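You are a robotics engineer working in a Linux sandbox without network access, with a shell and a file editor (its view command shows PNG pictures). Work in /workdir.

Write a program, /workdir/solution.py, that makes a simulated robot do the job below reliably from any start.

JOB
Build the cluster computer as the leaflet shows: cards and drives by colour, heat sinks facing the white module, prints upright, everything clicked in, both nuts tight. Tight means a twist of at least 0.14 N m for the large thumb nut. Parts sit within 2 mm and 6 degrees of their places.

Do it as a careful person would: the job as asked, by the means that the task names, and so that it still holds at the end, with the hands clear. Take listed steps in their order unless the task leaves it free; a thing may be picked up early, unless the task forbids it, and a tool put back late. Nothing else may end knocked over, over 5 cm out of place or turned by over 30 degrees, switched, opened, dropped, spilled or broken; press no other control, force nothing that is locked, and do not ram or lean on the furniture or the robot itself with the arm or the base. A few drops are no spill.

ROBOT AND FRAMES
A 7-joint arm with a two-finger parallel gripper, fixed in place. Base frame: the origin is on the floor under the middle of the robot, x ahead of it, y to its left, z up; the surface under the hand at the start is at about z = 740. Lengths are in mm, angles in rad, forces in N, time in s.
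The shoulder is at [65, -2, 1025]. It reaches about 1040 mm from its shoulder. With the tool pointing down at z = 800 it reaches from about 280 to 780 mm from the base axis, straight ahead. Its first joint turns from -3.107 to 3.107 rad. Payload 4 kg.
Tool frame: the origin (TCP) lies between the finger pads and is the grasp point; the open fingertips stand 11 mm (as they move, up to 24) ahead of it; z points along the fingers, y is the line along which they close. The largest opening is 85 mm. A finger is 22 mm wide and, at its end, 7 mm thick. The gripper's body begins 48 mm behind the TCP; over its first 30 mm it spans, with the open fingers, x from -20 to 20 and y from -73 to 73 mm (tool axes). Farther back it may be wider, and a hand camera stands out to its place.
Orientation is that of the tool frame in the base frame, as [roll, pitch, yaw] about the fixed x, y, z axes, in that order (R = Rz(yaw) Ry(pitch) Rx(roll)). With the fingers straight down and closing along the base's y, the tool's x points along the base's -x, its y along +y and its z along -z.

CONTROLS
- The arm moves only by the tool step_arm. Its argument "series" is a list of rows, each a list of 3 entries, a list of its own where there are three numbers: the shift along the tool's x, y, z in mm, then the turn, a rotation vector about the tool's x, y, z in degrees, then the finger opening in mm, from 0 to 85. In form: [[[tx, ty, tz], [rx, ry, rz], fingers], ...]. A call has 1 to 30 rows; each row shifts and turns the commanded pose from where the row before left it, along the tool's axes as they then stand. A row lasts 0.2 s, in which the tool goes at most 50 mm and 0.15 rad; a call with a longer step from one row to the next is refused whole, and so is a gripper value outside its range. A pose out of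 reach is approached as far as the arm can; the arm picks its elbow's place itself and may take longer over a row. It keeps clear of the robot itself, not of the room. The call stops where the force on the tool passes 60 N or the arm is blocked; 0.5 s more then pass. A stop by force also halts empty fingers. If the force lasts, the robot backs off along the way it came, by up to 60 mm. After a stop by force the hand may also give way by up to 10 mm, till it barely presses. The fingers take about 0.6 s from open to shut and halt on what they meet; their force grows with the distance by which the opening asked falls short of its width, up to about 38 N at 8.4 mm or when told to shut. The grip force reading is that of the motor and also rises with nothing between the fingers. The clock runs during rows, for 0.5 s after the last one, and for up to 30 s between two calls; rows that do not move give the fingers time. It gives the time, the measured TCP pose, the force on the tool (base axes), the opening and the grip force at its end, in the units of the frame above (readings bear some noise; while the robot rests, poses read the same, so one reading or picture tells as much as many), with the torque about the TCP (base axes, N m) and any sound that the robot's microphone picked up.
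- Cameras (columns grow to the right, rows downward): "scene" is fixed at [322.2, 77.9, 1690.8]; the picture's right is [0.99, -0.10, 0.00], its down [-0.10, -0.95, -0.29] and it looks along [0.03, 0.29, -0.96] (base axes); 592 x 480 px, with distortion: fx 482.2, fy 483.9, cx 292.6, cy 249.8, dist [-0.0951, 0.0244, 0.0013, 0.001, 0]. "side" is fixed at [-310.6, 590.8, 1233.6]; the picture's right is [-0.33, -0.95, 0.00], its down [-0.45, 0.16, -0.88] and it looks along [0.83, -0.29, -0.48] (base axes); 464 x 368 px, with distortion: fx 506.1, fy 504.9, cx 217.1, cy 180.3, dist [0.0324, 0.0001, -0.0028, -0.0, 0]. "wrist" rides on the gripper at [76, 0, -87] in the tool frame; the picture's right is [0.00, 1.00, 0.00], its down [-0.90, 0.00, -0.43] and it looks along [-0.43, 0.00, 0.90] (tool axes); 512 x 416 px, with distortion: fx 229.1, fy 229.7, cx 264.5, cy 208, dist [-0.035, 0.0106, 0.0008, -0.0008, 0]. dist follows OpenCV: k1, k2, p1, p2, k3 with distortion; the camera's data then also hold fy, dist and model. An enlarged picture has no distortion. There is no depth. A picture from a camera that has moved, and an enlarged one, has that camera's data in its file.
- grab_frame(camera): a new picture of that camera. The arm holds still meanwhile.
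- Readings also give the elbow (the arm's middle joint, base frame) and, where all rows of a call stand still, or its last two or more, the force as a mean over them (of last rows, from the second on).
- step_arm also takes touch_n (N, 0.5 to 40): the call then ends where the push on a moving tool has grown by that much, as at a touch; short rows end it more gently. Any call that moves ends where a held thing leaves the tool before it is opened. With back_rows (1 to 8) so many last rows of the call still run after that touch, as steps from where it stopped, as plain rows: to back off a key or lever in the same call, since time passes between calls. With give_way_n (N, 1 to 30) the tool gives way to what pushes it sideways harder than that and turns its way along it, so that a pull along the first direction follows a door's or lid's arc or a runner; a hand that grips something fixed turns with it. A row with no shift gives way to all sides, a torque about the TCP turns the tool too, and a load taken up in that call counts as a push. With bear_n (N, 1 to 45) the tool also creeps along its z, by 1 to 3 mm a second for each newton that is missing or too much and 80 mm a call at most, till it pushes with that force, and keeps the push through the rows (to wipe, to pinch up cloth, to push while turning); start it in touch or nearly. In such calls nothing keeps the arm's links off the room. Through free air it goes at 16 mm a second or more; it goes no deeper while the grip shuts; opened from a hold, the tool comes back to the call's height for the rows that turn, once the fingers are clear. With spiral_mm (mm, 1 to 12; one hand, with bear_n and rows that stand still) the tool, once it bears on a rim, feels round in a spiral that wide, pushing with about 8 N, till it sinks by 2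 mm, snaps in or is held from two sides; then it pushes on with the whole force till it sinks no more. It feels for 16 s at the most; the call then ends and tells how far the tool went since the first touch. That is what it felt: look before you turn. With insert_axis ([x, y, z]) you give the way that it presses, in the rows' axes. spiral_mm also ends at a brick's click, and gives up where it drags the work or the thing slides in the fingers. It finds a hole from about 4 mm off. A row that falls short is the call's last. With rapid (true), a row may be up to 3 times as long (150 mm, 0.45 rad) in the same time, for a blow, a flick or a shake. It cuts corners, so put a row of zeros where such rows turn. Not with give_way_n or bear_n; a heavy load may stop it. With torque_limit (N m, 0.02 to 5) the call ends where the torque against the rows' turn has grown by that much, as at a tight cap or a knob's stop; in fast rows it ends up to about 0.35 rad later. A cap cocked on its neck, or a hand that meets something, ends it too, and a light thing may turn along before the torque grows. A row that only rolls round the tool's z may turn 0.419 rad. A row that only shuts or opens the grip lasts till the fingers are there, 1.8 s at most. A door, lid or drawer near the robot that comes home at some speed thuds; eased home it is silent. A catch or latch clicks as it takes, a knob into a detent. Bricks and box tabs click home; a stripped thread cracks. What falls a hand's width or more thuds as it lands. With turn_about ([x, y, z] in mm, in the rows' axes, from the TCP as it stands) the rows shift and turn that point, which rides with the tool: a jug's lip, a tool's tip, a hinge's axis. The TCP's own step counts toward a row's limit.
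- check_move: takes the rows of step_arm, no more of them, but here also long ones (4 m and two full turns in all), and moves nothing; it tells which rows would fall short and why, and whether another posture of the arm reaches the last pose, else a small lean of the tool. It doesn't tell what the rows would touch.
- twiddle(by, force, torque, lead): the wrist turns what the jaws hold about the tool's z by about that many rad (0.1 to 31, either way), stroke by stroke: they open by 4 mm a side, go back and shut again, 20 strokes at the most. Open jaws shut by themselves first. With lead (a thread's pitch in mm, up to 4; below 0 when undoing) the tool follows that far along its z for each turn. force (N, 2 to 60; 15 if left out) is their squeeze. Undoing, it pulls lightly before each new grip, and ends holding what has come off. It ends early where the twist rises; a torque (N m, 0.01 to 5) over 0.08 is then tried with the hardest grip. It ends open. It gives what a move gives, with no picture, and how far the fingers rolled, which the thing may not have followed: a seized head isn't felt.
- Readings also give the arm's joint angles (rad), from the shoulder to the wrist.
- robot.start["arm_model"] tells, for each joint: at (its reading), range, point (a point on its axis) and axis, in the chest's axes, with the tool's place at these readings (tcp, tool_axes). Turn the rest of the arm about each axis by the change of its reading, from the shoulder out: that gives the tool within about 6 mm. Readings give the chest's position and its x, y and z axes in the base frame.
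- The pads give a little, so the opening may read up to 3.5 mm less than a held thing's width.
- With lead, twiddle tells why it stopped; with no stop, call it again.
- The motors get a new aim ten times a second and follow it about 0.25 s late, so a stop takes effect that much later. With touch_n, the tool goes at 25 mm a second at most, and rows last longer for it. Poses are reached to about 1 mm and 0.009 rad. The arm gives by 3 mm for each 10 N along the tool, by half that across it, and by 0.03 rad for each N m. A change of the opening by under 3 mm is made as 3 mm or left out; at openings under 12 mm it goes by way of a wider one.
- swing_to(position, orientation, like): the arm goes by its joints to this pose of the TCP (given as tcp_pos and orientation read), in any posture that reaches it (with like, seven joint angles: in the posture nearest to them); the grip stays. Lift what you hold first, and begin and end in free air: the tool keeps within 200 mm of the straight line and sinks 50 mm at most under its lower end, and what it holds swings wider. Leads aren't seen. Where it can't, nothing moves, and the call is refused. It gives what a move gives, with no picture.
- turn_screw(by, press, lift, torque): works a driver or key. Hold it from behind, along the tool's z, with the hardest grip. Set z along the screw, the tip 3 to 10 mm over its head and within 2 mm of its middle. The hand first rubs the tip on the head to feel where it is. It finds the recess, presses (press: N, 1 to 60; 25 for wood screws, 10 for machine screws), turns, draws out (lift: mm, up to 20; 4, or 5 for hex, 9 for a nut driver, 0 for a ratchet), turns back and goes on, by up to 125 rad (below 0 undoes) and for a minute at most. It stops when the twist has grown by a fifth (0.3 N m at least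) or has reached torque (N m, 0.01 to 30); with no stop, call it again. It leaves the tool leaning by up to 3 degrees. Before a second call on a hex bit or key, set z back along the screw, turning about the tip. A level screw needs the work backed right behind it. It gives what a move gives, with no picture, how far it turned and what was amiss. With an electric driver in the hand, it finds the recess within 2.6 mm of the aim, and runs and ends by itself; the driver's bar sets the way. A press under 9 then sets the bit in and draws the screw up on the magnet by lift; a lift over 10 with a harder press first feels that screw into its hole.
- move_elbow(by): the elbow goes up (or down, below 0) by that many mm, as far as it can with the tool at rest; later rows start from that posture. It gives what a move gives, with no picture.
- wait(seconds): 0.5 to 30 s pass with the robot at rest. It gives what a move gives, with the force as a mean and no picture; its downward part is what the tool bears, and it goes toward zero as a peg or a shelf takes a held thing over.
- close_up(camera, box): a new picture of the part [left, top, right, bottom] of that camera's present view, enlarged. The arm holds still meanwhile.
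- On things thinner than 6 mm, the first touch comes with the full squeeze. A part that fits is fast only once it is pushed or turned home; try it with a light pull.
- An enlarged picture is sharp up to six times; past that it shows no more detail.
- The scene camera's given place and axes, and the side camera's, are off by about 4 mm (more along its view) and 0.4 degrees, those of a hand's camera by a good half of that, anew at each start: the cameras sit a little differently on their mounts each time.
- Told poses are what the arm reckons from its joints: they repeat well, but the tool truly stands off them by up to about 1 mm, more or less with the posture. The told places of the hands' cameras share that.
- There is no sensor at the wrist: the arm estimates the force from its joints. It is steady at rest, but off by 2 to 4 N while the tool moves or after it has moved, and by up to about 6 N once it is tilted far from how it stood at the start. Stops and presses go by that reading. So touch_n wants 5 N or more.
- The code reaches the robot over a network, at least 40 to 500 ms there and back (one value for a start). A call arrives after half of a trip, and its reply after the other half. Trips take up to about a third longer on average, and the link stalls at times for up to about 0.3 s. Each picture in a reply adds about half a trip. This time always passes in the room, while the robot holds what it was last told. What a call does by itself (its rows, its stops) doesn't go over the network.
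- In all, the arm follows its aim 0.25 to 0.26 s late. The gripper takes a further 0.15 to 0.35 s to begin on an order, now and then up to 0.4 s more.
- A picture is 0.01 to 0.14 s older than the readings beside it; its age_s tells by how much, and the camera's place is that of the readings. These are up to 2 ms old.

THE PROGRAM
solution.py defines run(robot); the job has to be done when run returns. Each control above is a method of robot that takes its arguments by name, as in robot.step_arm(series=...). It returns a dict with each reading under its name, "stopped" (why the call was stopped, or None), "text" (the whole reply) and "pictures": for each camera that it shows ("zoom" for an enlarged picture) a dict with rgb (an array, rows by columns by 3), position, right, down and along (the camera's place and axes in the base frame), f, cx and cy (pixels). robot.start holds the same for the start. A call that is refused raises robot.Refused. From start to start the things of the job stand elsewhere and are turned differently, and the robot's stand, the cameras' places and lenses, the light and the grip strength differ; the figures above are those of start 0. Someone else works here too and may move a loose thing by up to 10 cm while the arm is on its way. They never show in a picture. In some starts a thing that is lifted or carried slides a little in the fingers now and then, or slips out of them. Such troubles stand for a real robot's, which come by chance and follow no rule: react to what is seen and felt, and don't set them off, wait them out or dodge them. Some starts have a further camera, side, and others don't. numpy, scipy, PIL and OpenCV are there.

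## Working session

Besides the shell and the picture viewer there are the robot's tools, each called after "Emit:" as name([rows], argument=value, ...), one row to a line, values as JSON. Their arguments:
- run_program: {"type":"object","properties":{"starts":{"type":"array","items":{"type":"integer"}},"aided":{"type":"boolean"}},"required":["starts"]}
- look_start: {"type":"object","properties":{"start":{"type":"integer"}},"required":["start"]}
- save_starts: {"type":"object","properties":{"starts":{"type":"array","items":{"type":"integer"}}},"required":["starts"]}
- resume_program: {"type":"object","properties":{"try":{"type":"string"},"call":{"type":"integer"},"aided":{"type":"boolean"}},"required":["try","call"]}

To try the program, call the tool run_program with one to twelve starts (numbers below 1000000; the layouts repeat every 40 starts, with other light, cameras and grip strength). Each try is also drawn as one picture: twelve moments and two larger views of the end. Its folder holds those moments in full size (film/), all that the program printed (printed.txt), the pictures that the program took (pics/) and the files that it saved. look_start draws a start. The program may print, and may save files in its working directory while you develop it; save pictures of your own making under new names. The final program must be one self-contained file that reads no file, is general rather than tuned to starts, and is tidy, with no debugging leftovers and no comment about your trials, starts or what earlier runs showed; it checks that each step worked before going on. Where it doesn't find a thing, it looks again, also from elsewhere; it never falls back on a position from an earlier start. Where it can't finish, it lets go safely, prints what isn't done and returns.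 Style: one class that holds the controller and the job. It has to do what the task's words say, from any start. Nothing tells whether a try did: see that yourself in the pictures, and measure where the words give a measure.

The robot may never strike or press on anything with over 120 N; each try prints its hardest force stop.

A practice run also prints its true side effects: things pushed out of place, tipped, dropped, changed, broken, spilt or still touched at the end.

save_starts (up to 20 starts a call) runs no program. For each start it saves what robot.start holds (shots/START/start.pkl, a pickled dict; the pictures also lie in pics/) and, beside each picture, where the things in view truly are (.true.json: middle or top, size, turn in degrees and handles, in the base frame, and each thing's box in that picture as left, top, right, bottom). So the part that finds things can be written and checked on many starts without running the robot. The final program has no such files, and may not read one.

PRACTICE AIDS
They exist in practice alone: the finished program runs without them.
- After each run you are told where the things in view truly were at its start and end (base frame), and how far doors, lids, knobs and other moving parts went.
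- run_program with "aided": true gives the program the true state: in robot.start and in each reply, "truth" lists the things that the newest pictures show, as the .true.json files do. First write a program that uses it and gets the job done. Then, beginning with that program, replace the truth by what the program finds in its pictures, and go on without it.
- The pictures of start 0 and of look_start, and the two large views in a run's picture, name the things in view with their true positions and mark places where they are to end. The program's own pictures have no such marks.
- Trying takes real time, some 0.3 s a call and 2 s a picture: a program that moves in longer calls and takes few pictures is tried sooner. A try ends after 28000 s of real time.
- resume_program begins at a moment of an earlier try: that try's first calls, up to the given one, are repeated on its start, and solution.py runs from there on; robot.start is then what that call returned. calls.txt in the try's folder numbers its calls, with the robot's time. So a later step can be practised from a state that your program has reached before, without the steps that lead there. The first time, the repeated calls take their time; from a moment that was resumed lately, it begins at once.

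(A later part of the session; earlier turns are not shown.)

```bash
cd /workdir; cat src/a_geom.py src/b_parts.py
```

```text
"""Builds the cluster computer of the leaflet, guided by the wrist camera."""
from functools import lru_cache
from itertools import product
from types import SimpleNamespace

import cv2
import numpy as np
from numpy.linalg import inv
from scipy.ndimage import gaussian_filter
from scipy.spatial.transform import Rotation

X, Y, Z = np.eye(3)
SIGNS = np.array(list(product((-1, 1), repeat=3)))


# ---------------------------------------------------------------- poses (4 x 4 matrices, mm)

def pose(at=(0, 0, 0), turn=(0, 0, 0)):
    """A pose from a place and a rotation vector or matrix."""
    out = np.eye(4)
    turn = np.asarray(turn, float)
    out[:3, :3] = turn if turn.ndim == 2 else cv2.Rodrigues(turn)[0]
    out[:3, 3] = at
    return out


def apply(frame, points):
    return np.asarray(points, float) @ frame[:3, :3].T + frame[:3, 3]


def offset(frame, other):
    """Shift and rotation vector that lead from one pose to another, in the axes of the first."""
    step = inv(frame) @ other
    return np.r_[step[:3, 3], Rotation.from_matrix(step[:3, :3]).as_rotvec()]


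def moved(frame, step):
    return frame @ pose(step[:3], step[3:])


def about(point, turn):
    """A turn about a point."""
    return pose(point, turn) @ pose(-np.asarray(point))


def raised(frame, height):
    return pose(height * Z) @ frame


def backed(tool, distance):
    """A tool pose drawn back, as steeply upward as the plane of the pads allows."""
    return pose(distance * unit(Z - tool[2, 1] * tool[:3, 1])) @ tool


def heading(frame):
    return np.arctan2(frame[1, 0], frame[0, 0])


def wrap(angle):
    return (angle + np.pi) % (2 * np.pi) - np.pi


def pointing_down(at, yaw, pitch=0.0):
    """A tool pose with the fingers down and the camera's side toward yaw."""
    return pose(at, yaw * Z) @ pose(turn=np.pi * X) @ pose(turn=pitch * Y)


def norm(vectors):
    return np.linalg.norm(vectors, axis=-1)


def unit(vectors):
    return vectors / np.maximum(norm(vectors), 1e-9)[..., None]


# ---------------------------------------------------------------- shapes
# An edge is an array of samples: place, the normals of its two faces, rounding, and its weight
# where it is an outline and where it is a crease.

def edge(places, first, second, rounding=0.0, outline=1.0, crease=1.0):
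    out = np.empty((len(places), 12))
    out[:, :3], out[:, 3:6], out[:, 6:9] = places, first, second
    out[:, 9:] = rounding, outline, crease
    return out


def line(start, end, first, second, rounding=0.0, outline=1.0, crease=1.0, spacing=2.0):
    start, end = np.asarray(start, float), np.asarray(end, float)
    length = norm(end - start)
    margin = min(0.8 + rounding, 0.35 * length) / length
    shares = np.linspace(margin, 1 - margin, int(np.clip(length / spacing, 2, 30)))
    return edge(start + shares[:, None] * (end - start), first, second, rounding, outline, crease)


def ring(centre, radius, face=Z, wall=1.0, rounding=0.0, crease=1.0):
    """A circle on a level face; wall is 1 round a peg and -1 in a hole."""
    angles = np.linspace(0, 2 * np.pi, int(np.clip(6 * radius, 12, 40)), endpoint=False)
    out = np.c_[np.cos(angles), np.sin(angles), 0 * angles]
    return edge(centre + radius * out, face, wall * out, rounding, 1.0, crease)


def window(centre, width, depth, weight=1.0):
    """The rim of a rectangular opening or print in a top face."""
    centre, a, b = np.asarray(centre, float), width / 2 * X, depth / 2 * Y
    return np.vstack([line(centre + s * out - along, centre + s * out + along, Z, -s * unit(out), 0, weight, weight)
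                      for out, along in ((a, b), (b, a)) for s in (-1, 1)])


def block(x, y, width, depth, bottom, top, colour=None, rounding=0.0, crease=1.0, foot=1.0, outline=1.0):
    """A box; foot weighs the edges of its underside."""
    centre, half = np.array([x, y, (bottom + top) / 2]), np.array([width, depth, top - bottom]) / 2
    edges = []
    for i, j, k in ((0, 1, 2), (0, 2, 1), (1, 2, 0)):
        for first in (-np.eye(3)[i], np.eye(3)[i]):
            for second in (-np.eye(3)[j], np.eye(3)[j]):
                middle, along = centre + (first + second) * half, np.eye(3)[k] * half
                edges.append(line(middle - along, middle + along, first, second, rounding,
                                  foot if second[2] < 0 else outline, crease))
    return SimpleNamespace(centre=centre, half=half, round=False, colour=colour, edges=np.vstack(edges),
                           rounding=rounding, corners=centre + SIGNS * half)


def peg(x, y, diameter, bottom, top, colour=None, crease=1.0, foot=1.0, outline=1.0, rounding=0.0):
    """An upright cylinder."""
    radius = diameter / 2
    rims = [ring(np.array([x, y, top]), radius, Z, 1.0, rounding, crease),
            ring(np.array([x, y, bottom]), radius, -Z, 1.0, rounding, crease)]
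    rims[0][:, 10], rims[1][:, 10] = outline, foot
    sides = []
    for first in (-X, X):
        for second in (-Y, Y):
            corner = np.array([x, y, 0]) + radius * (first + second)
            side = line(corner + bottom * Z, corner + top * Z, first, second, 0, outline, 0)
            side[:, 9] = radius
            sides.append(side)
    return SimpleNamespace(centre=np.array([x, y, (bottom + top) / 2]), round=True, colour=colour,
                           half=np.array([radius, radius, (top - bottom) / 2]), edges=np.vstack(rims + sides),
                           rounding=rounding, corners=np.vstack(rims)[:, :3])


def shape(solids, marks=()):
    """A rigid thing: its solids, and the further edges on their faces."""
    corners = np.vstack([solid.corners for solid in solids])
    middle = (corners.min(0) + corners.max(0)) / 2
    centres, halves, round_ = (np.array([vars(solid)[key] for solid in solids]) for key in ('centre', 'half', 'round'))
    return SimpleNamespace(solids=solids, marks=list(marks), corners=corners, middle=middle, half=corners.max(0) - middle,
                           radius=norm(corners - middle).max(), centres=centres, halves=halves, round=round_,
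                           edges=np.vstack([solid.edges for solid in solids] + list(marks)),
                           skin=np.vstack([corners] + [skin(solid) for solid in solids]))


def joined(things):
    """Placed shapes as one; they may be turned only by half turns about the upright."""
    def carried(edges, at):
        return np.c_[apply(at, edges[:, :3]), edges[:, 3:6] @ at[:3, :3].T, edges[:, 6:9] @ at[:3, :3].T, edges[:, 9:]]

    solids = [SimpleNamespace(**{**vars(solid), 'centre': apply(at, solid.centre), 'corners': apply(at, solid.corners),
                                 'edges': carried(solid.edges, at)}) for thing, at in things for solid in thing.solids]
    return shape(solids, [carried(mark, at) for thing, at in things for mark in thing.marks])


def bounds(thing, at, margin):
    """The corners of a box round a placed shape."""
    return apply(at, thing.middle + SIGNS * (thing.half + margin))


def skin(solid):
    """Points along a solid's edges."""
    points = solid.edges[:, :3].copy()
    if solid.round:
        points[:, :2] = solid.centre[:2] + solid.half[0] * unit(points[:, :2] - solid.centre[:2])
    return points[::2]


def hidden(points, eye, solids, own=False):
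    """Which points lie behind solids as seen from the eye; own solids spare the points on their surface."""
    ray = eye - points
    ray = np.where(abs(ray) < 1e-6, 1e-6, ray)
    out = np.zeros(len(points), bool)
    for solid in solids:
        start = points - solid.centre
        half = np.maximum(solid.half + (-0.3 - 0.45 * solid.rounding if own else 0.3), 0.05)
        low, high = (-half - start) / ray, (half - start) / ray
        enter, leave = np.minimum(low, high).max(1).clip(0), np.maximum(low, high).min(1)
        hit = enter < np.minimum(leave, 1)
        if solid.round:
            nearest = np.clip(-(start * ray)[:, :2].sum(1) / (ray[:, :2] ** 2).sum(1), enter, leave)
            hit &= norm((start + nearest[:, None] * ray)[:, :2]) < half[0]
        out |= hit
    return out


def distance(points, thing):
    """How far the nearest of the points is from a shape's solids; below zero inside one."""
    x, y, z = abs(points.T[:, None] - thing.centres.T[..., None])
    x[thing.round] = np.hypot(x[thing.round], y[thing.round])
    y[thing.round] = 0
    out = np.array([x, y, z]) - thing.halves.T[..., None]
    return (np.sqrt((np.maximum(out, 0) ** 2).sum(0)) + np.minimum(out.max(0), 0)).min(initial=np.inf)


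def clearance(thing, at, others, enough=15.0):
    """The room between a shape and other placed shapes, up to what is enough."""
    least, back = enough, inv(at)
    for other, frame in others:
        step = back @ frame
        if distance(apply(step, other.middle)[None], thing) < other.radius + least:
            for one, two, step in ((other, thing, step), (thing, other, inv(step))):
                points = apply(step, one.skin)
                near = points[(abs(points - two.middle) < two.half + least).all(1)]
                least = min(least, distance(near, two)) if len(near) else least
    return least


# ---------------------------------------------------------------- the robot

SHOULDER = np.array([60.0, 0.0, 1025.0])
UPPER_ARM, FOREARM, HAND = 420.7, 314.5, 309.5
REACH = 726.0
CAMERA_MOUNT = np.array([76.0, 0.0, -87.0])


def finger_reach(gap):
    """How far the fingertips stand ahead of the TCP at an opening."""
    return np.sqrt(57.5 ** 2 - (gap / 2 - 5.6) ** 2) - 33.3


@lru_cache(None)
def hand_shape(gap, whole=True):
    """The gripper in the tool frame, with or without the wrist and its cameras."""
    tip = finger_reach(gap)
    solids = [block(0, 0, 74, 76, -100, -65)]
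    for side in (-1, 1):
        solids += [block(0, side * (gap / 2 + 3.75), 22, 7.5, tip - 38, tip - 3),
                   block(0, side * (gap / 2 + 3.75), 17, 7.5, tip - 3, tip),
                   block(0, side * (gap / 2 + 7), 14, 14, tip - 38, tip - 9),
                   block(0, side * (gap / 2 + 12), 28, 22, tip - 60, tip - 38),
                   block(0, side * (gap / 4 + 41), 22, gap / 2 + 22, -96, tip - 56)]
        for share in (0.2, 0.5, 0.8):
            y, z = 13 + share * (gap / 2 - 5.6), -84 + share * (tip + 33)
            solids.append(block(0, side * y, 39, 9 + gap / 10, z - 11, z + 13))
    if whole:
        solids += [block(66, 0, 48, 28, -102, -73), block(-47, 0, 20, 40, -112, -74),
                   block(48, 0, 60, 92, -170, -122), peg(0, 0, 84, -HAND, -78)]
    return shape(solids)


def bearing(point):
    """The direction in which a point lies from the shoulder."""
    return np.arctan2(point[1] - SHOULDER[1], point[0] - SHOULDER[0])


def posture(tool):
    """A tool pose as the wrist's bearing and radius, the TCP's height, the lean and the twist of the hand."""
    wrist = apply(tool, -HAND * Z)
    turned = pose(turn=-bearing(wrist) * Z) @ tool
    tip = unit(np.cross(-Z, turned[:3, 2])) * lean(tool)
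    return np.array([bearing(wrist), norm((wrist - SHOULDER)[:2]), tool[2, 3], tip[0], tip[1],
                     heading(pose(turn=-tip) @ turned)])


def from_posture(values):
    direction, radius, height, tip_x, tip_y, twist = values
    tool = pose(turn=direction * Z) @ pose(turn=(tip_x, tip_y, 0)) @ pointing_down((0, 0, 0), twist)
    tool[:3, 3] = apply(pose(SHOULDER, direction * Z), radius * X) + HAND * tool[:3, 2]
    tool[2, 3] = height
    return tool


def lean(tool):
    return np.arccos(np.clip(-tool[2, 2], -1, 1))


def in_reach(tool, twist=2.8):
    """Whether the arm, with its elbow up, can take this pose."""
    if tool[2, 2] > -0.4:
        return False
    wrist = apply(tool, -HAND * Z) - SHOULDER
    span = norm(wrist)
    if not 250 < span < REACH or norm(wrist[:2]) < 200 or abs(posture(tool)[5]) > twist:
        return False
    bend = np.arccos((FOREARM ** 2 + span ** 2 - UPPER_ARM ** 2) / (2 * FOREARM * span))
    slope = np.arcsin(wrist[2] / span) - bend
    forearm = np.r_[np.cos(slope) * unit(wrist[:2]), np.sin(slope)]
    return forearm @ tool[:3, 2] > np.cos(1.95)


def drawn_in(tool):
    """The pose, brought toward the shoulder as far as the arm's length demands."""
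    values = posture(tool)
    rise = apply(tool, -HAND * Z)[2] - SHOULDER[2]
    values[1] = min(values[1], np.sqrt((REACH - 2) ** 2 - rise ** 2))
    return from_posture(values)


def leaned(tool, point, spare=2.0):
    """The pose, tipped outward about a point as far as the arm's length demands."""
    axis = unit(np.cross(point - SHOULDER, Z))
    for angle in np.radians(np.arange(0, 50)):
        tipped = about(point, angle * axis) @ tool
        if norm(apply(tipped, -HAND * Z) - SHOULDER) < REACH - spare:
            break
    return tipped


def path(start, goal, stride, twist=0.0):
    """Poses that lead from one tool pose to another, swinging round the shoulder and within the wrist's turn.

    twist tells roughly how the wrist is wound at the start.
    """
    first, last = posture(start), posture(goal)
    first[5] = twist + wrap(first[5] - twist)
    swing = abs(last - first)
    count = max(1, int(np.ceil(max(norm(goal[:3, 3] - start[:3, 3]) / stride,
                                   (abs((last - first)[[0, 5]].sum()) + norm(swing[3:5])) / 0.14))))
    while True:
        poses = [from_posture(first + share * (last - first)) for share in np.linspace(0, 1, count + 1)]
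        steps = np.array([offset(a, b) for a, b in zip(poses, poses[1:])])
        if norm(steps[:, :3]).max() < 49 and norm(steps[:, 3:]).max() < 0.148:
            return poses[1:]
        count += 1


# ---------------------------------------------------------------- fitting shapes to pictures

def project(view, points):
    local = apply(inv(view.camera), points)
    return view.centre + view.f * local[..., :2] / np.maximum(local[..., 2:], 1.0)


def sample(image, pixels):
    """The image's values at an array of pixels, n by m by 2."""
    pixels = pixels.astype(np.float32)
    return cv2.remap(image, pixels[..., 0], pixels[..., 1], cv2.INTER_LINEAR, borderMode=cv2.BORDER_REPLICATE)


def in_sight(points, at, view, others):
    """The numbers of those points, given in a frame, that the picture shows past other placed shapes."""
    pixel = project(view, apply(at, points))
    keep = np.flatnonzero(((pixel > 4) & (pixel < np.array(view.image.shape[1::-1]) - 5)).all(1))
    for other, frame in list(others) + view.cover:
        there, eye = apply(inv(frame) @ at, points[keep]), apply(inv(frame), view.camera[:3, 3])
        near = np.flatnonzero(norm(np.cross(other.middle - eye, unit(there - eye))) < other.radius + 1)
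        if len(near):
            keep = np.delete(keep, near[hidden(there[near], eye, other.solids)])
    return keep


def edges_in_view(thing, at, view, others=()):
    """The visible samples of a shape's edges: places and directions in its frame, weights, and their numbers."""
    eye = apply(inv(at), view.camera[:3, 3])
    place, first, second = thing.edges[:, :3], thing.edges[:, 3:6], thing.edges[:, 6:9]
< truncated lines 353-387 >
...weight=weight,
                           where=where * peak, strength=strength, number=number)


def edge_errors(found, at, width):
    """Each sample's distance (mm) to the step that it most likely belongs to, and the trust in that."""
    shift = ((project(found.view, apply(at, found.place)) - found.pixel) * found.across).sum(1)
    error = (found.where - shift[:, None]) / found.scale[:, None]
    width = np.maximum(width, 0.8 / found.scale)[:, None]
    likely = found.strength * np.exp(-0.5 * (error / width) ** 2)
    total = likely.sum(1)
    return (likely * error).sum(1) / (total + 1e-9), found.weight * total / (total + 0.15)


def edge_slopes(found, at, frame):
    """How each sample moves across its edge (mm) with a small shift and turn in the axes of a frame."""
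    local = apply(inv(found.view.camera) @ at, found.place)
    push = np.c_[found.across, -(found.across * local[:, :2]).sum(1) / local[:, 2]]
    push = push @ (inv(found.view.camera) @ frame)[:3, :3]
    return np.c_[push, np.cross(apply(inv(frame) @ at, found.place), push)]


def fit(thing, at, views, others, spread, frame=None, widths=(2.0, 1.0, 0.5, 0.3)):
    """Brings a shape's edges onto those of the pictures, and tells what share of them is seen there.

    spread is how far the pose may be off: shifts and turns in the axes of frame, or of the shape itself.
    """
    frame = at if frame is None else frame
    rest, step, stiffness = inv(frame) @ at, np.zeros(6), np.diag(np.asarray(spread, float) ** -2)
    for width in widths:
        searches = [edge_search(thing, at, view, others, 3 * width) for view in views]
        searches = [found for found in searches if found]
        for _ in range(4):
            normal, pull, seen, expected = stiffness.copy(), -stiffness @ step, 0.0, 0.0
            for found in searches:
                error, trust = edge_errors(found, at, width)
                slopes = edge_slopes(found, at, frame @ pose(step[:3]))
                weighted = slopes.T * trust * 0.05 / width / widths[-1]
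                normal += weighted @ slopes
                pull += weighted @ error
                seen, expected = seen + trust.sum(), expected + found.weight.sum()
            step += np.linalg.solve(normal, pull)
            at = moved(frame, step) @ rest
    return SimpleNamespace(at=at, step=step, support=seen / (expected + 5), seen=seen)


# ---------------------------------------------------------------- the kit
# The chassis frame lies on the table midway between the two rods, with y toward the fan's pocket.
# A part's frame lies in the middle of its underside, with the axes that it has once it is built in.

SLOTS = {'blue': 39, 'green': 13, 'yellow': -13, 'red': -39}
LEAFLET_WIDTH = 420.0
FIN_PITCH = 3.75
STANDOFFS = ((-74, -23), (-74, 23), (74, -23), (58, 23))


def chassis_shape():
    solids = [block(0, 10, 204, 120, 4, 10, 'navy', rounding=0.8, crease=0.5, foot=0.3),
              block(0, 56, 57, 26.6, 10, 21, 'black', crease=0.3)]
    for side in (-1, 1):
        solids += [peg(side * 90, 0, 4.5, 10, 86, crease=0), peg(side * 90, 0, 5, 86, 98, None, 0, 0, rounding=1.2)]
        solids += [peg(side * 26, y, 3.8, 10, 23, crease=0, rounding=1) for y in (-36, 36)]
    for x, y in STANDOFFS:
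        solids += [peg(x, y, 6.6, 10, 16), peg(x, y, 2.7, 16, 22, crease=0, rounding=1.2)]
    return shape(solids, [window((35.9, -45.5, 10), 48.6, 3.3), window((0, 56, 21), 53, 23, 0.5)])


def backplane_shape():
    solids = [block(0, 0, 160, 56, 0, 1.6, 'board', crease=0.3, foot=0.5)]
    marks = [ring(np.array([x, y, 1.6]), 1.6, Z, -1) for x, y in STANDOFFS]
    for colour, x in SLOTS.items():
        solids.append(block(x, 0, 9, 46, 1.6, 13, colour, crease=0.5))
        marks.append(window((x, 0, 13), 4, 42.5, 0.5))
    for colour, x in (('orange', -66), ('white', 66)):
        solids.append(block(x, 0, 19, 31, 1.6, 8, colour, crease=0.5))
        marks.append(window((x, 0, 8), 16, 28, 0.5))
    return shape(solids, marks)


def module_shape(colour):
    return shape([block(0, 0, 22, 34, 6, 28, colour, rounding=0.8, crease=0.6),
                  block(0, 0, 14, 26, 0, 6, 'dark', crease=0, foot=0.3, outline=0.3)])


def guide_shape():
    marks = [ring(x * X, 2.2, -Z, -1) for x in (-26, 26)]
    for x in SLOTS.values():
        marks.append(line((x - 3.2, 1.5, 41), (x + 3.2, 1.5, 41), Z, Y))
        for side in (-1, 1):
            marks += [line((x + side * 3.2, 6, 41), (x + side * 3.2, 1.5, 41), Z, -side * X),
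                      line((x + side * 1.3, 6, 0), (x + side * 1.3, 6, 38), Y, -side * X, 0, 0.5, 0.5, spacing=4)]
    return shape([block(0, 0, 108, 12, 0, 41, 'white', crease=0.7, foot=0.5)], marks)


def fan_shape():
    body = block(0, 0, 50, 20, 0, 50, 'sooty', crease=0.1, foot=0.6)
    along_y = (body.edges[:, 4] == 0) & (body.edges[:, 7] == 0)
    body.edges[along_y, 9], body.edges[along_y, 11], body.rounding = 4.0, 0.0, 4.0
    angles = (np.arange(24) + 0.5) * np.pi / 12
    out = np.outer(np.cos(angles), X) + np.outer(np.sin(angles), Z)
    grille = [edge(25 * Z + 10.2 * face + radius * out, unit(face + 0.2 * out), unit(face - 0.2 * out), 0, 0, 0.7)
              for face in (Y, -Y) for radius in (11.4, 12.6, 17.4, 18.6)]
    return shape([body, block(0, 0, 14, 20.4, 18, 32, 'brown', crease=0, foot=0, outline=0)], grille)


def card_shape(colour):
    return shape([block(0, 0, 12, 44, 60, 76, colour, rounding=1.5, crease=0.3),
                  block(0, 0, 1.6, 64, 9.5, 60, 'black', crease=0),
                  block(0, 0, 1.6, 40, 0, 9.5, crease=0),
                  block(5.4, 0, 9.2, 34, 17, 47, crease=0.3, foot=0.3, outline=0.3)],
                 [window((0, 0, 76), 4.5, 10)])


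def pillar_shape():
    return shape([peg(0, 0, 12, 0, 74, 'grey', foot=0.4)], [ring(72.8 * Z, 2.8, Z, -1), ring(1.2 * Z, 2.8, -Z, -1)])


def plate_shape():
    marks = [window((x, 0, 4), 15, 47) for x in SLOTS.values()]
    marks += [ring(np.array([x, 0, 4]), 2.75, Z, -1) for x in (-90, 90)]
    return shape([block(0, 0, 202, 58, 0, 4, 'black', crease=0.2)], marks)


def nut_shape():
    return shape([peg(0, 0, 20, 2.2, 11.9, 'gold', rounding=0.8), peg(0, 0, 12, 0, 2.2)],
                 [ring(11.9 * Z, 2.87, Z, -1), ring(0 * Z, 2.87, -Z, -1)])


def drive_shape(colour):
    return shape([block(0, 0, 8, 17, 7, 31, colour, rounding=1.5, crease=0.1),
                  block(0, 0, 8, 17, 31, 35, rounding=1.5, crease=0.3),
                  block(0, 0, 2, 8, 0, 7, crease=0, foot=0.3, outline=0.3)])


def leaflet_shape(depth, margin=0.0):
    """A leaflet with its foot along x and its print toward z, and so much of the room behind it."""
    return shape([block(0, 148.5, LEAFLET_WIDTH + 2 * margin, 297 + margin, -depth, margin, 'white', crease=0, foot=0)])


def holds(width, tips, slides=(0,), shifts=(0,), pitches=(0, 10, 20, 30, 45, 60), rolls=(), yaw=0.0, cost=0.0):
    """Ways to take a standing part across a width, with the fingertips at the height tips.

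    slides move the hand along its pads, and shifts along the line on which they close.
    tool is the hand's pose in the part's frame once it holds. grip is its pose as it closes: it may be rolled
    aside, and the part then tips into line with the fingers.
    """
    def both_ways(values):
        return sorted({*values, *(-value for value in values)})

    ways = []
    for side, slide, shift, pitch, roll in product((0, np.pi), *map(both_ways, (slides, shifts, pitches, (0, *rolls)))):
        tool = (pose(turn=(yaw + side) * Z) @ pointing_down((slide, shift, tips), 0, np.radians(pitch))
                @ pose(-finger_reach(width) * Z))
        ways.append(SimpleNamespace(tool=tool, grip=tool @ about(15 * Z, np.radians(roll) * X), rolled=bool(roll),
                                    width=width, gap=width + (10 if width > 10 else 8) + abs(roll) / 2,
                                    cost=cost + abs(pitch) / 30 + np.hypot(slide, shift) / 40 + bool(roll) + abs(roll) / 10))
    return ways


def pinches(width, points, closing=Y, pitches=range(0, 360, 15), cost=0.0):
    """Ways to take a part from any side, with one of the given points between the pads.

    The point lies deep between them, at their end, or, for a part that lies low, in one of their corners.
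    """
    bites = ((0, 10, 0.0), (0, 3, 0.5), (5.5, 6.5, 0.3), (-5.5, 6.5, 0.3), (5.5, 4, 0.6), (-5.5, 4, 0.6),
             (7, 2.5, 1.0), (-7, 2.5, 1.0))
    ways = []
    for point, side, pitch, (aside, depth, risk) in product(points, (0, np.pi), pitches, bites):
        tool = (pose(point, np.pi / 2 * np.cross(Y, closing)) @ pointing_down((0, 0, 0), side, np.radians(pitch))
                @ pose((aside, 0, depth - finger_reach(width))))
        ways.append(SimpleNamespace(tool=tool, grip=tool, rolled=False, width=width, gap=width + 10, cost=cost + risk))
    return ways


def model(name, body, key, stand=0.0, turns=1, flips=(), shade=None, vivid=0.6):
    """What there is to know for finding a thing.

    key is the patch of colour that it is searched by, and stand its height over the table where it is laid
    out. It is the same in so many turns about the upright, and after the flips about its middle. shade lists
    points that look darker than those half a turn away, and vivid is the share of its colours that shows
    even from afar. at is its pose where that is known. hint is a place where it may be, as long as its pose
    is unknown or in doubt, and upset tells that it may no longer stand as it was laid out.
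    """
    return SimpleNamespace(name=name, kind=name.split()[-1], shape=body, key=key, stand=stand, turns=turns,
                           flips=flips, shade=shade, vivid=vivid, at=None, hint=None, upset=False, decoys=[])


def kit():
    """The parts in the leaflet's order.

    entry is the height over its seat where a part meets the first rim, and snug the height down to which a
    light push takes it once it has found its way in. snap is the push (N) that clicks it home from there.
    It is built in with one of its holds; the spare ones only serve to set it down with one of its ups upward.
    The cards go in from the white module on, which leaves room for a hand that took one up off its heat sink.
    """
    parts, slants = [], (*range(-60, -25, 5), *range(30, 65, 5))

    def add(part, seat, entry, snug, ways, spare=(), ups=(Z,), snap=0, turned=False):
        vars(part).update(seat=pose(seat, np.pi * turned * Z), entry=entry, snug=snug, holds=ways, spare=list(spare),
                          ups=ups, snap=snap, seated=False, done=False, detours=None)
        parts.append(part)

    body = backplane_shape()
    by_sockets = [way for pitch in (0, 10, 20, 30)
                  for way in holds(9, 3.5 + pitch / 8, shifts=(13, 39), pitches=(pitch,), yaw=np.pi / 2)
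                  + holds(46, 3.5 + pitch / 8, (0, 26), pitches=(pitch,), cost=0.6)]
    add(model('backplane', body, body.solids[3], 11), (0, 0, 15.5), 7, 4, by_sockets, snap=32)

    text = np.array([(x, -9.5 + step * (-1) ** row, 28) for row, x in enumerate((-7.5, -6.5, -5.5, -4.5, 4.5, 5.5, 6.5, 7.5))
                     for step in np.arange(-4.5, 4.6, 0.75)])
    for colour, x in (('white', 67), ('orange', -67)):
        add(model(f'{colour} module', module_shape(colour), block(0, 0, 22, 34, 27, 28, colour), shade=text),
            (x, 0, 17.7), 6, 7.5, holds(34, 12, rolls=(8, 16)) + holds(22, 12, yaw=np.pi / 2, cost=1.0),
            pinches(34, [17 * Z]) + pinches(22, [17 * Z], X), (Z, X, -X, Y, -Y), snap=21)

    for y in (36, -36):
        add(model('guide', guide_shape(), block(0, 0, 108, 12, 35, 41, 'white')),
            (0, y, 9.4), 13, 1.8, holds(12, 24, (0, 18, 36), rolls=(8, 16, 25, 35)),
            pinches(12, [(x, 0, 24) for x in (-38, 38)]) + pinches(41, [(x, 0, 20.5) for x in (-38, 0, 38)], Z),
            (Z, X, -X, Y, -Y), turned=y > 0)

    add(model('fan', fan_shape(), block(0, 0, 48, 20, 44, 50, 'black'), 0, 2, np.pi / 2 * np.outer((-1, 1, 2), Y)),
        (0, 56, 9), 30, 1.8, holds(50, 28, rolls=(6, 12), yaw=np.pi / 2) + holds(20, 42, rolls=(8, 16), cost=3.0),
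        pinches(50, [36 * Z], X) + pinches(50, [25 * Z], Z), (Z, Y, -Y))

    plain_side = np.array([(x, y, 47.5) for x in (-7, -8, -9) for y in range(-14, 15, 4)])
    for colour, x in SLOTS.items():
        body = card_shape(colour)
        add(model(f'{colour} card', body, body.solids[0], 4, shade=plain_side, vivid=0.5), (x, 0, 20.5), 21, 9,
            holds(44, 61.5, rolls=(3,)) + pinches(44, [69 * Z], Y, slants, 2.0)
            + holds(44, 70, (0, 1), pitches=(35, 40), cost=2.0),
            pinches(44, [70 * Z, 64 * Z]) + pinches(12, [69 * Z], X) + pinches(64, np.outer((18, 35, 52), Z), cost=0.5),
            (unit(X + 0.087 * Z), unit(-X - 0.11 * Z)), snap=21)

    for x in (-90, 90):
        add(model('pillar', pillar_shape(), peg(0, 0, 5.6, 73, 74, 'black'), 8, 12, [np.pi * X]), (x, 0, 9.2), 89, 1.8,
            holds(12, 54), pinches(12, [60 * Z, 37 * Z, 14 * Z]), (Z, X))

    body = plate_shape()
    add(model('plate', body, body.solids[0], 12, 2, [np.pi * X]), (0, 0, 83.3), 15, 4,
        holds(58, -5, (0, 26, 60), pitches=(0, 10, 20)) + holds(58, 0.7, (0, 26, 60), pitches=(0,), cost=2.0))

    for x in (-90, 90):
        body = nut_shape()
        add(model('nut', body, body.solids[0], 0, 12), (x, 0, 87.3), 11, 7.5,
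            holds(20, 2.5, pitches=(0,)) + holds(20, 5.5, pitches=(10, 20, 30), cost=1.0)
            + holds(20, 3.5, (4, 8), pitches=(0, 10), cost=1.5) + pinches(20, [7 * Z], Y, slants, 2.0),
            pinches(20, [3 * Z, 9 * Z]) + pinches(20, [7 * Z], X, cost=0.2) + pinches(12, [6 * Z], Z, cost=1.0), (Z, X, -Z))

    for colour, x in SLOTS.items():
        add(model(f'{colour} drive', drive_shape(colour), block(0, 0, 8, 17, 34, 35, 'silver'), 5, 2, vivid=0.35),
            (x, 0, 89), 8, 8,
            holds(17, 20, rolls=(3,)) + pinches(17, [23 * Z], Y, slants, 2.0) + pinches(8, [23 * Z], X, slants, 2.0),
            pinches(17, np.outer((11, 21, 31), Z)) + pinches(8, [21 * Z], X) + pinches(35, [17.5 * Z], Z, cost=0.5),
            (X, Y), snap=17)
    return parts


def righted(part, at):
    """Of the poses in which a part is the same, the most upright one; a round one gets its y level."""
    upward = Z + 0.2 * unit(SHOULDER - at[:3, 3])
    at = max((at @ about(part.shape.middle, flip) for flip in [0 * Z, *part.flips]), key=lambda at: at[:3, 2] @ upward)
    if part.turns > 2 and at[2, 2] < 0.99:
        at = at @ pose(turn=np.arctan2(at[2, 1], at[2, 0]) * Z)
    return at


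def resting(part, at, up, table):
    """The pose next to a given one in which a part rests on the table with one of its directions upward."""
    axis = np.cross(at[:3, :3] @ up, Z) + 1e-7 * at[:3, 1]
    at = about(apply(at, part.shape.middle), unit(axis) * np.arctan2(norm(axis), at[2, :3] @ up)) @ at
    return raised(at, table - apply(at, part.shape.corners)[:, 2].min())
```

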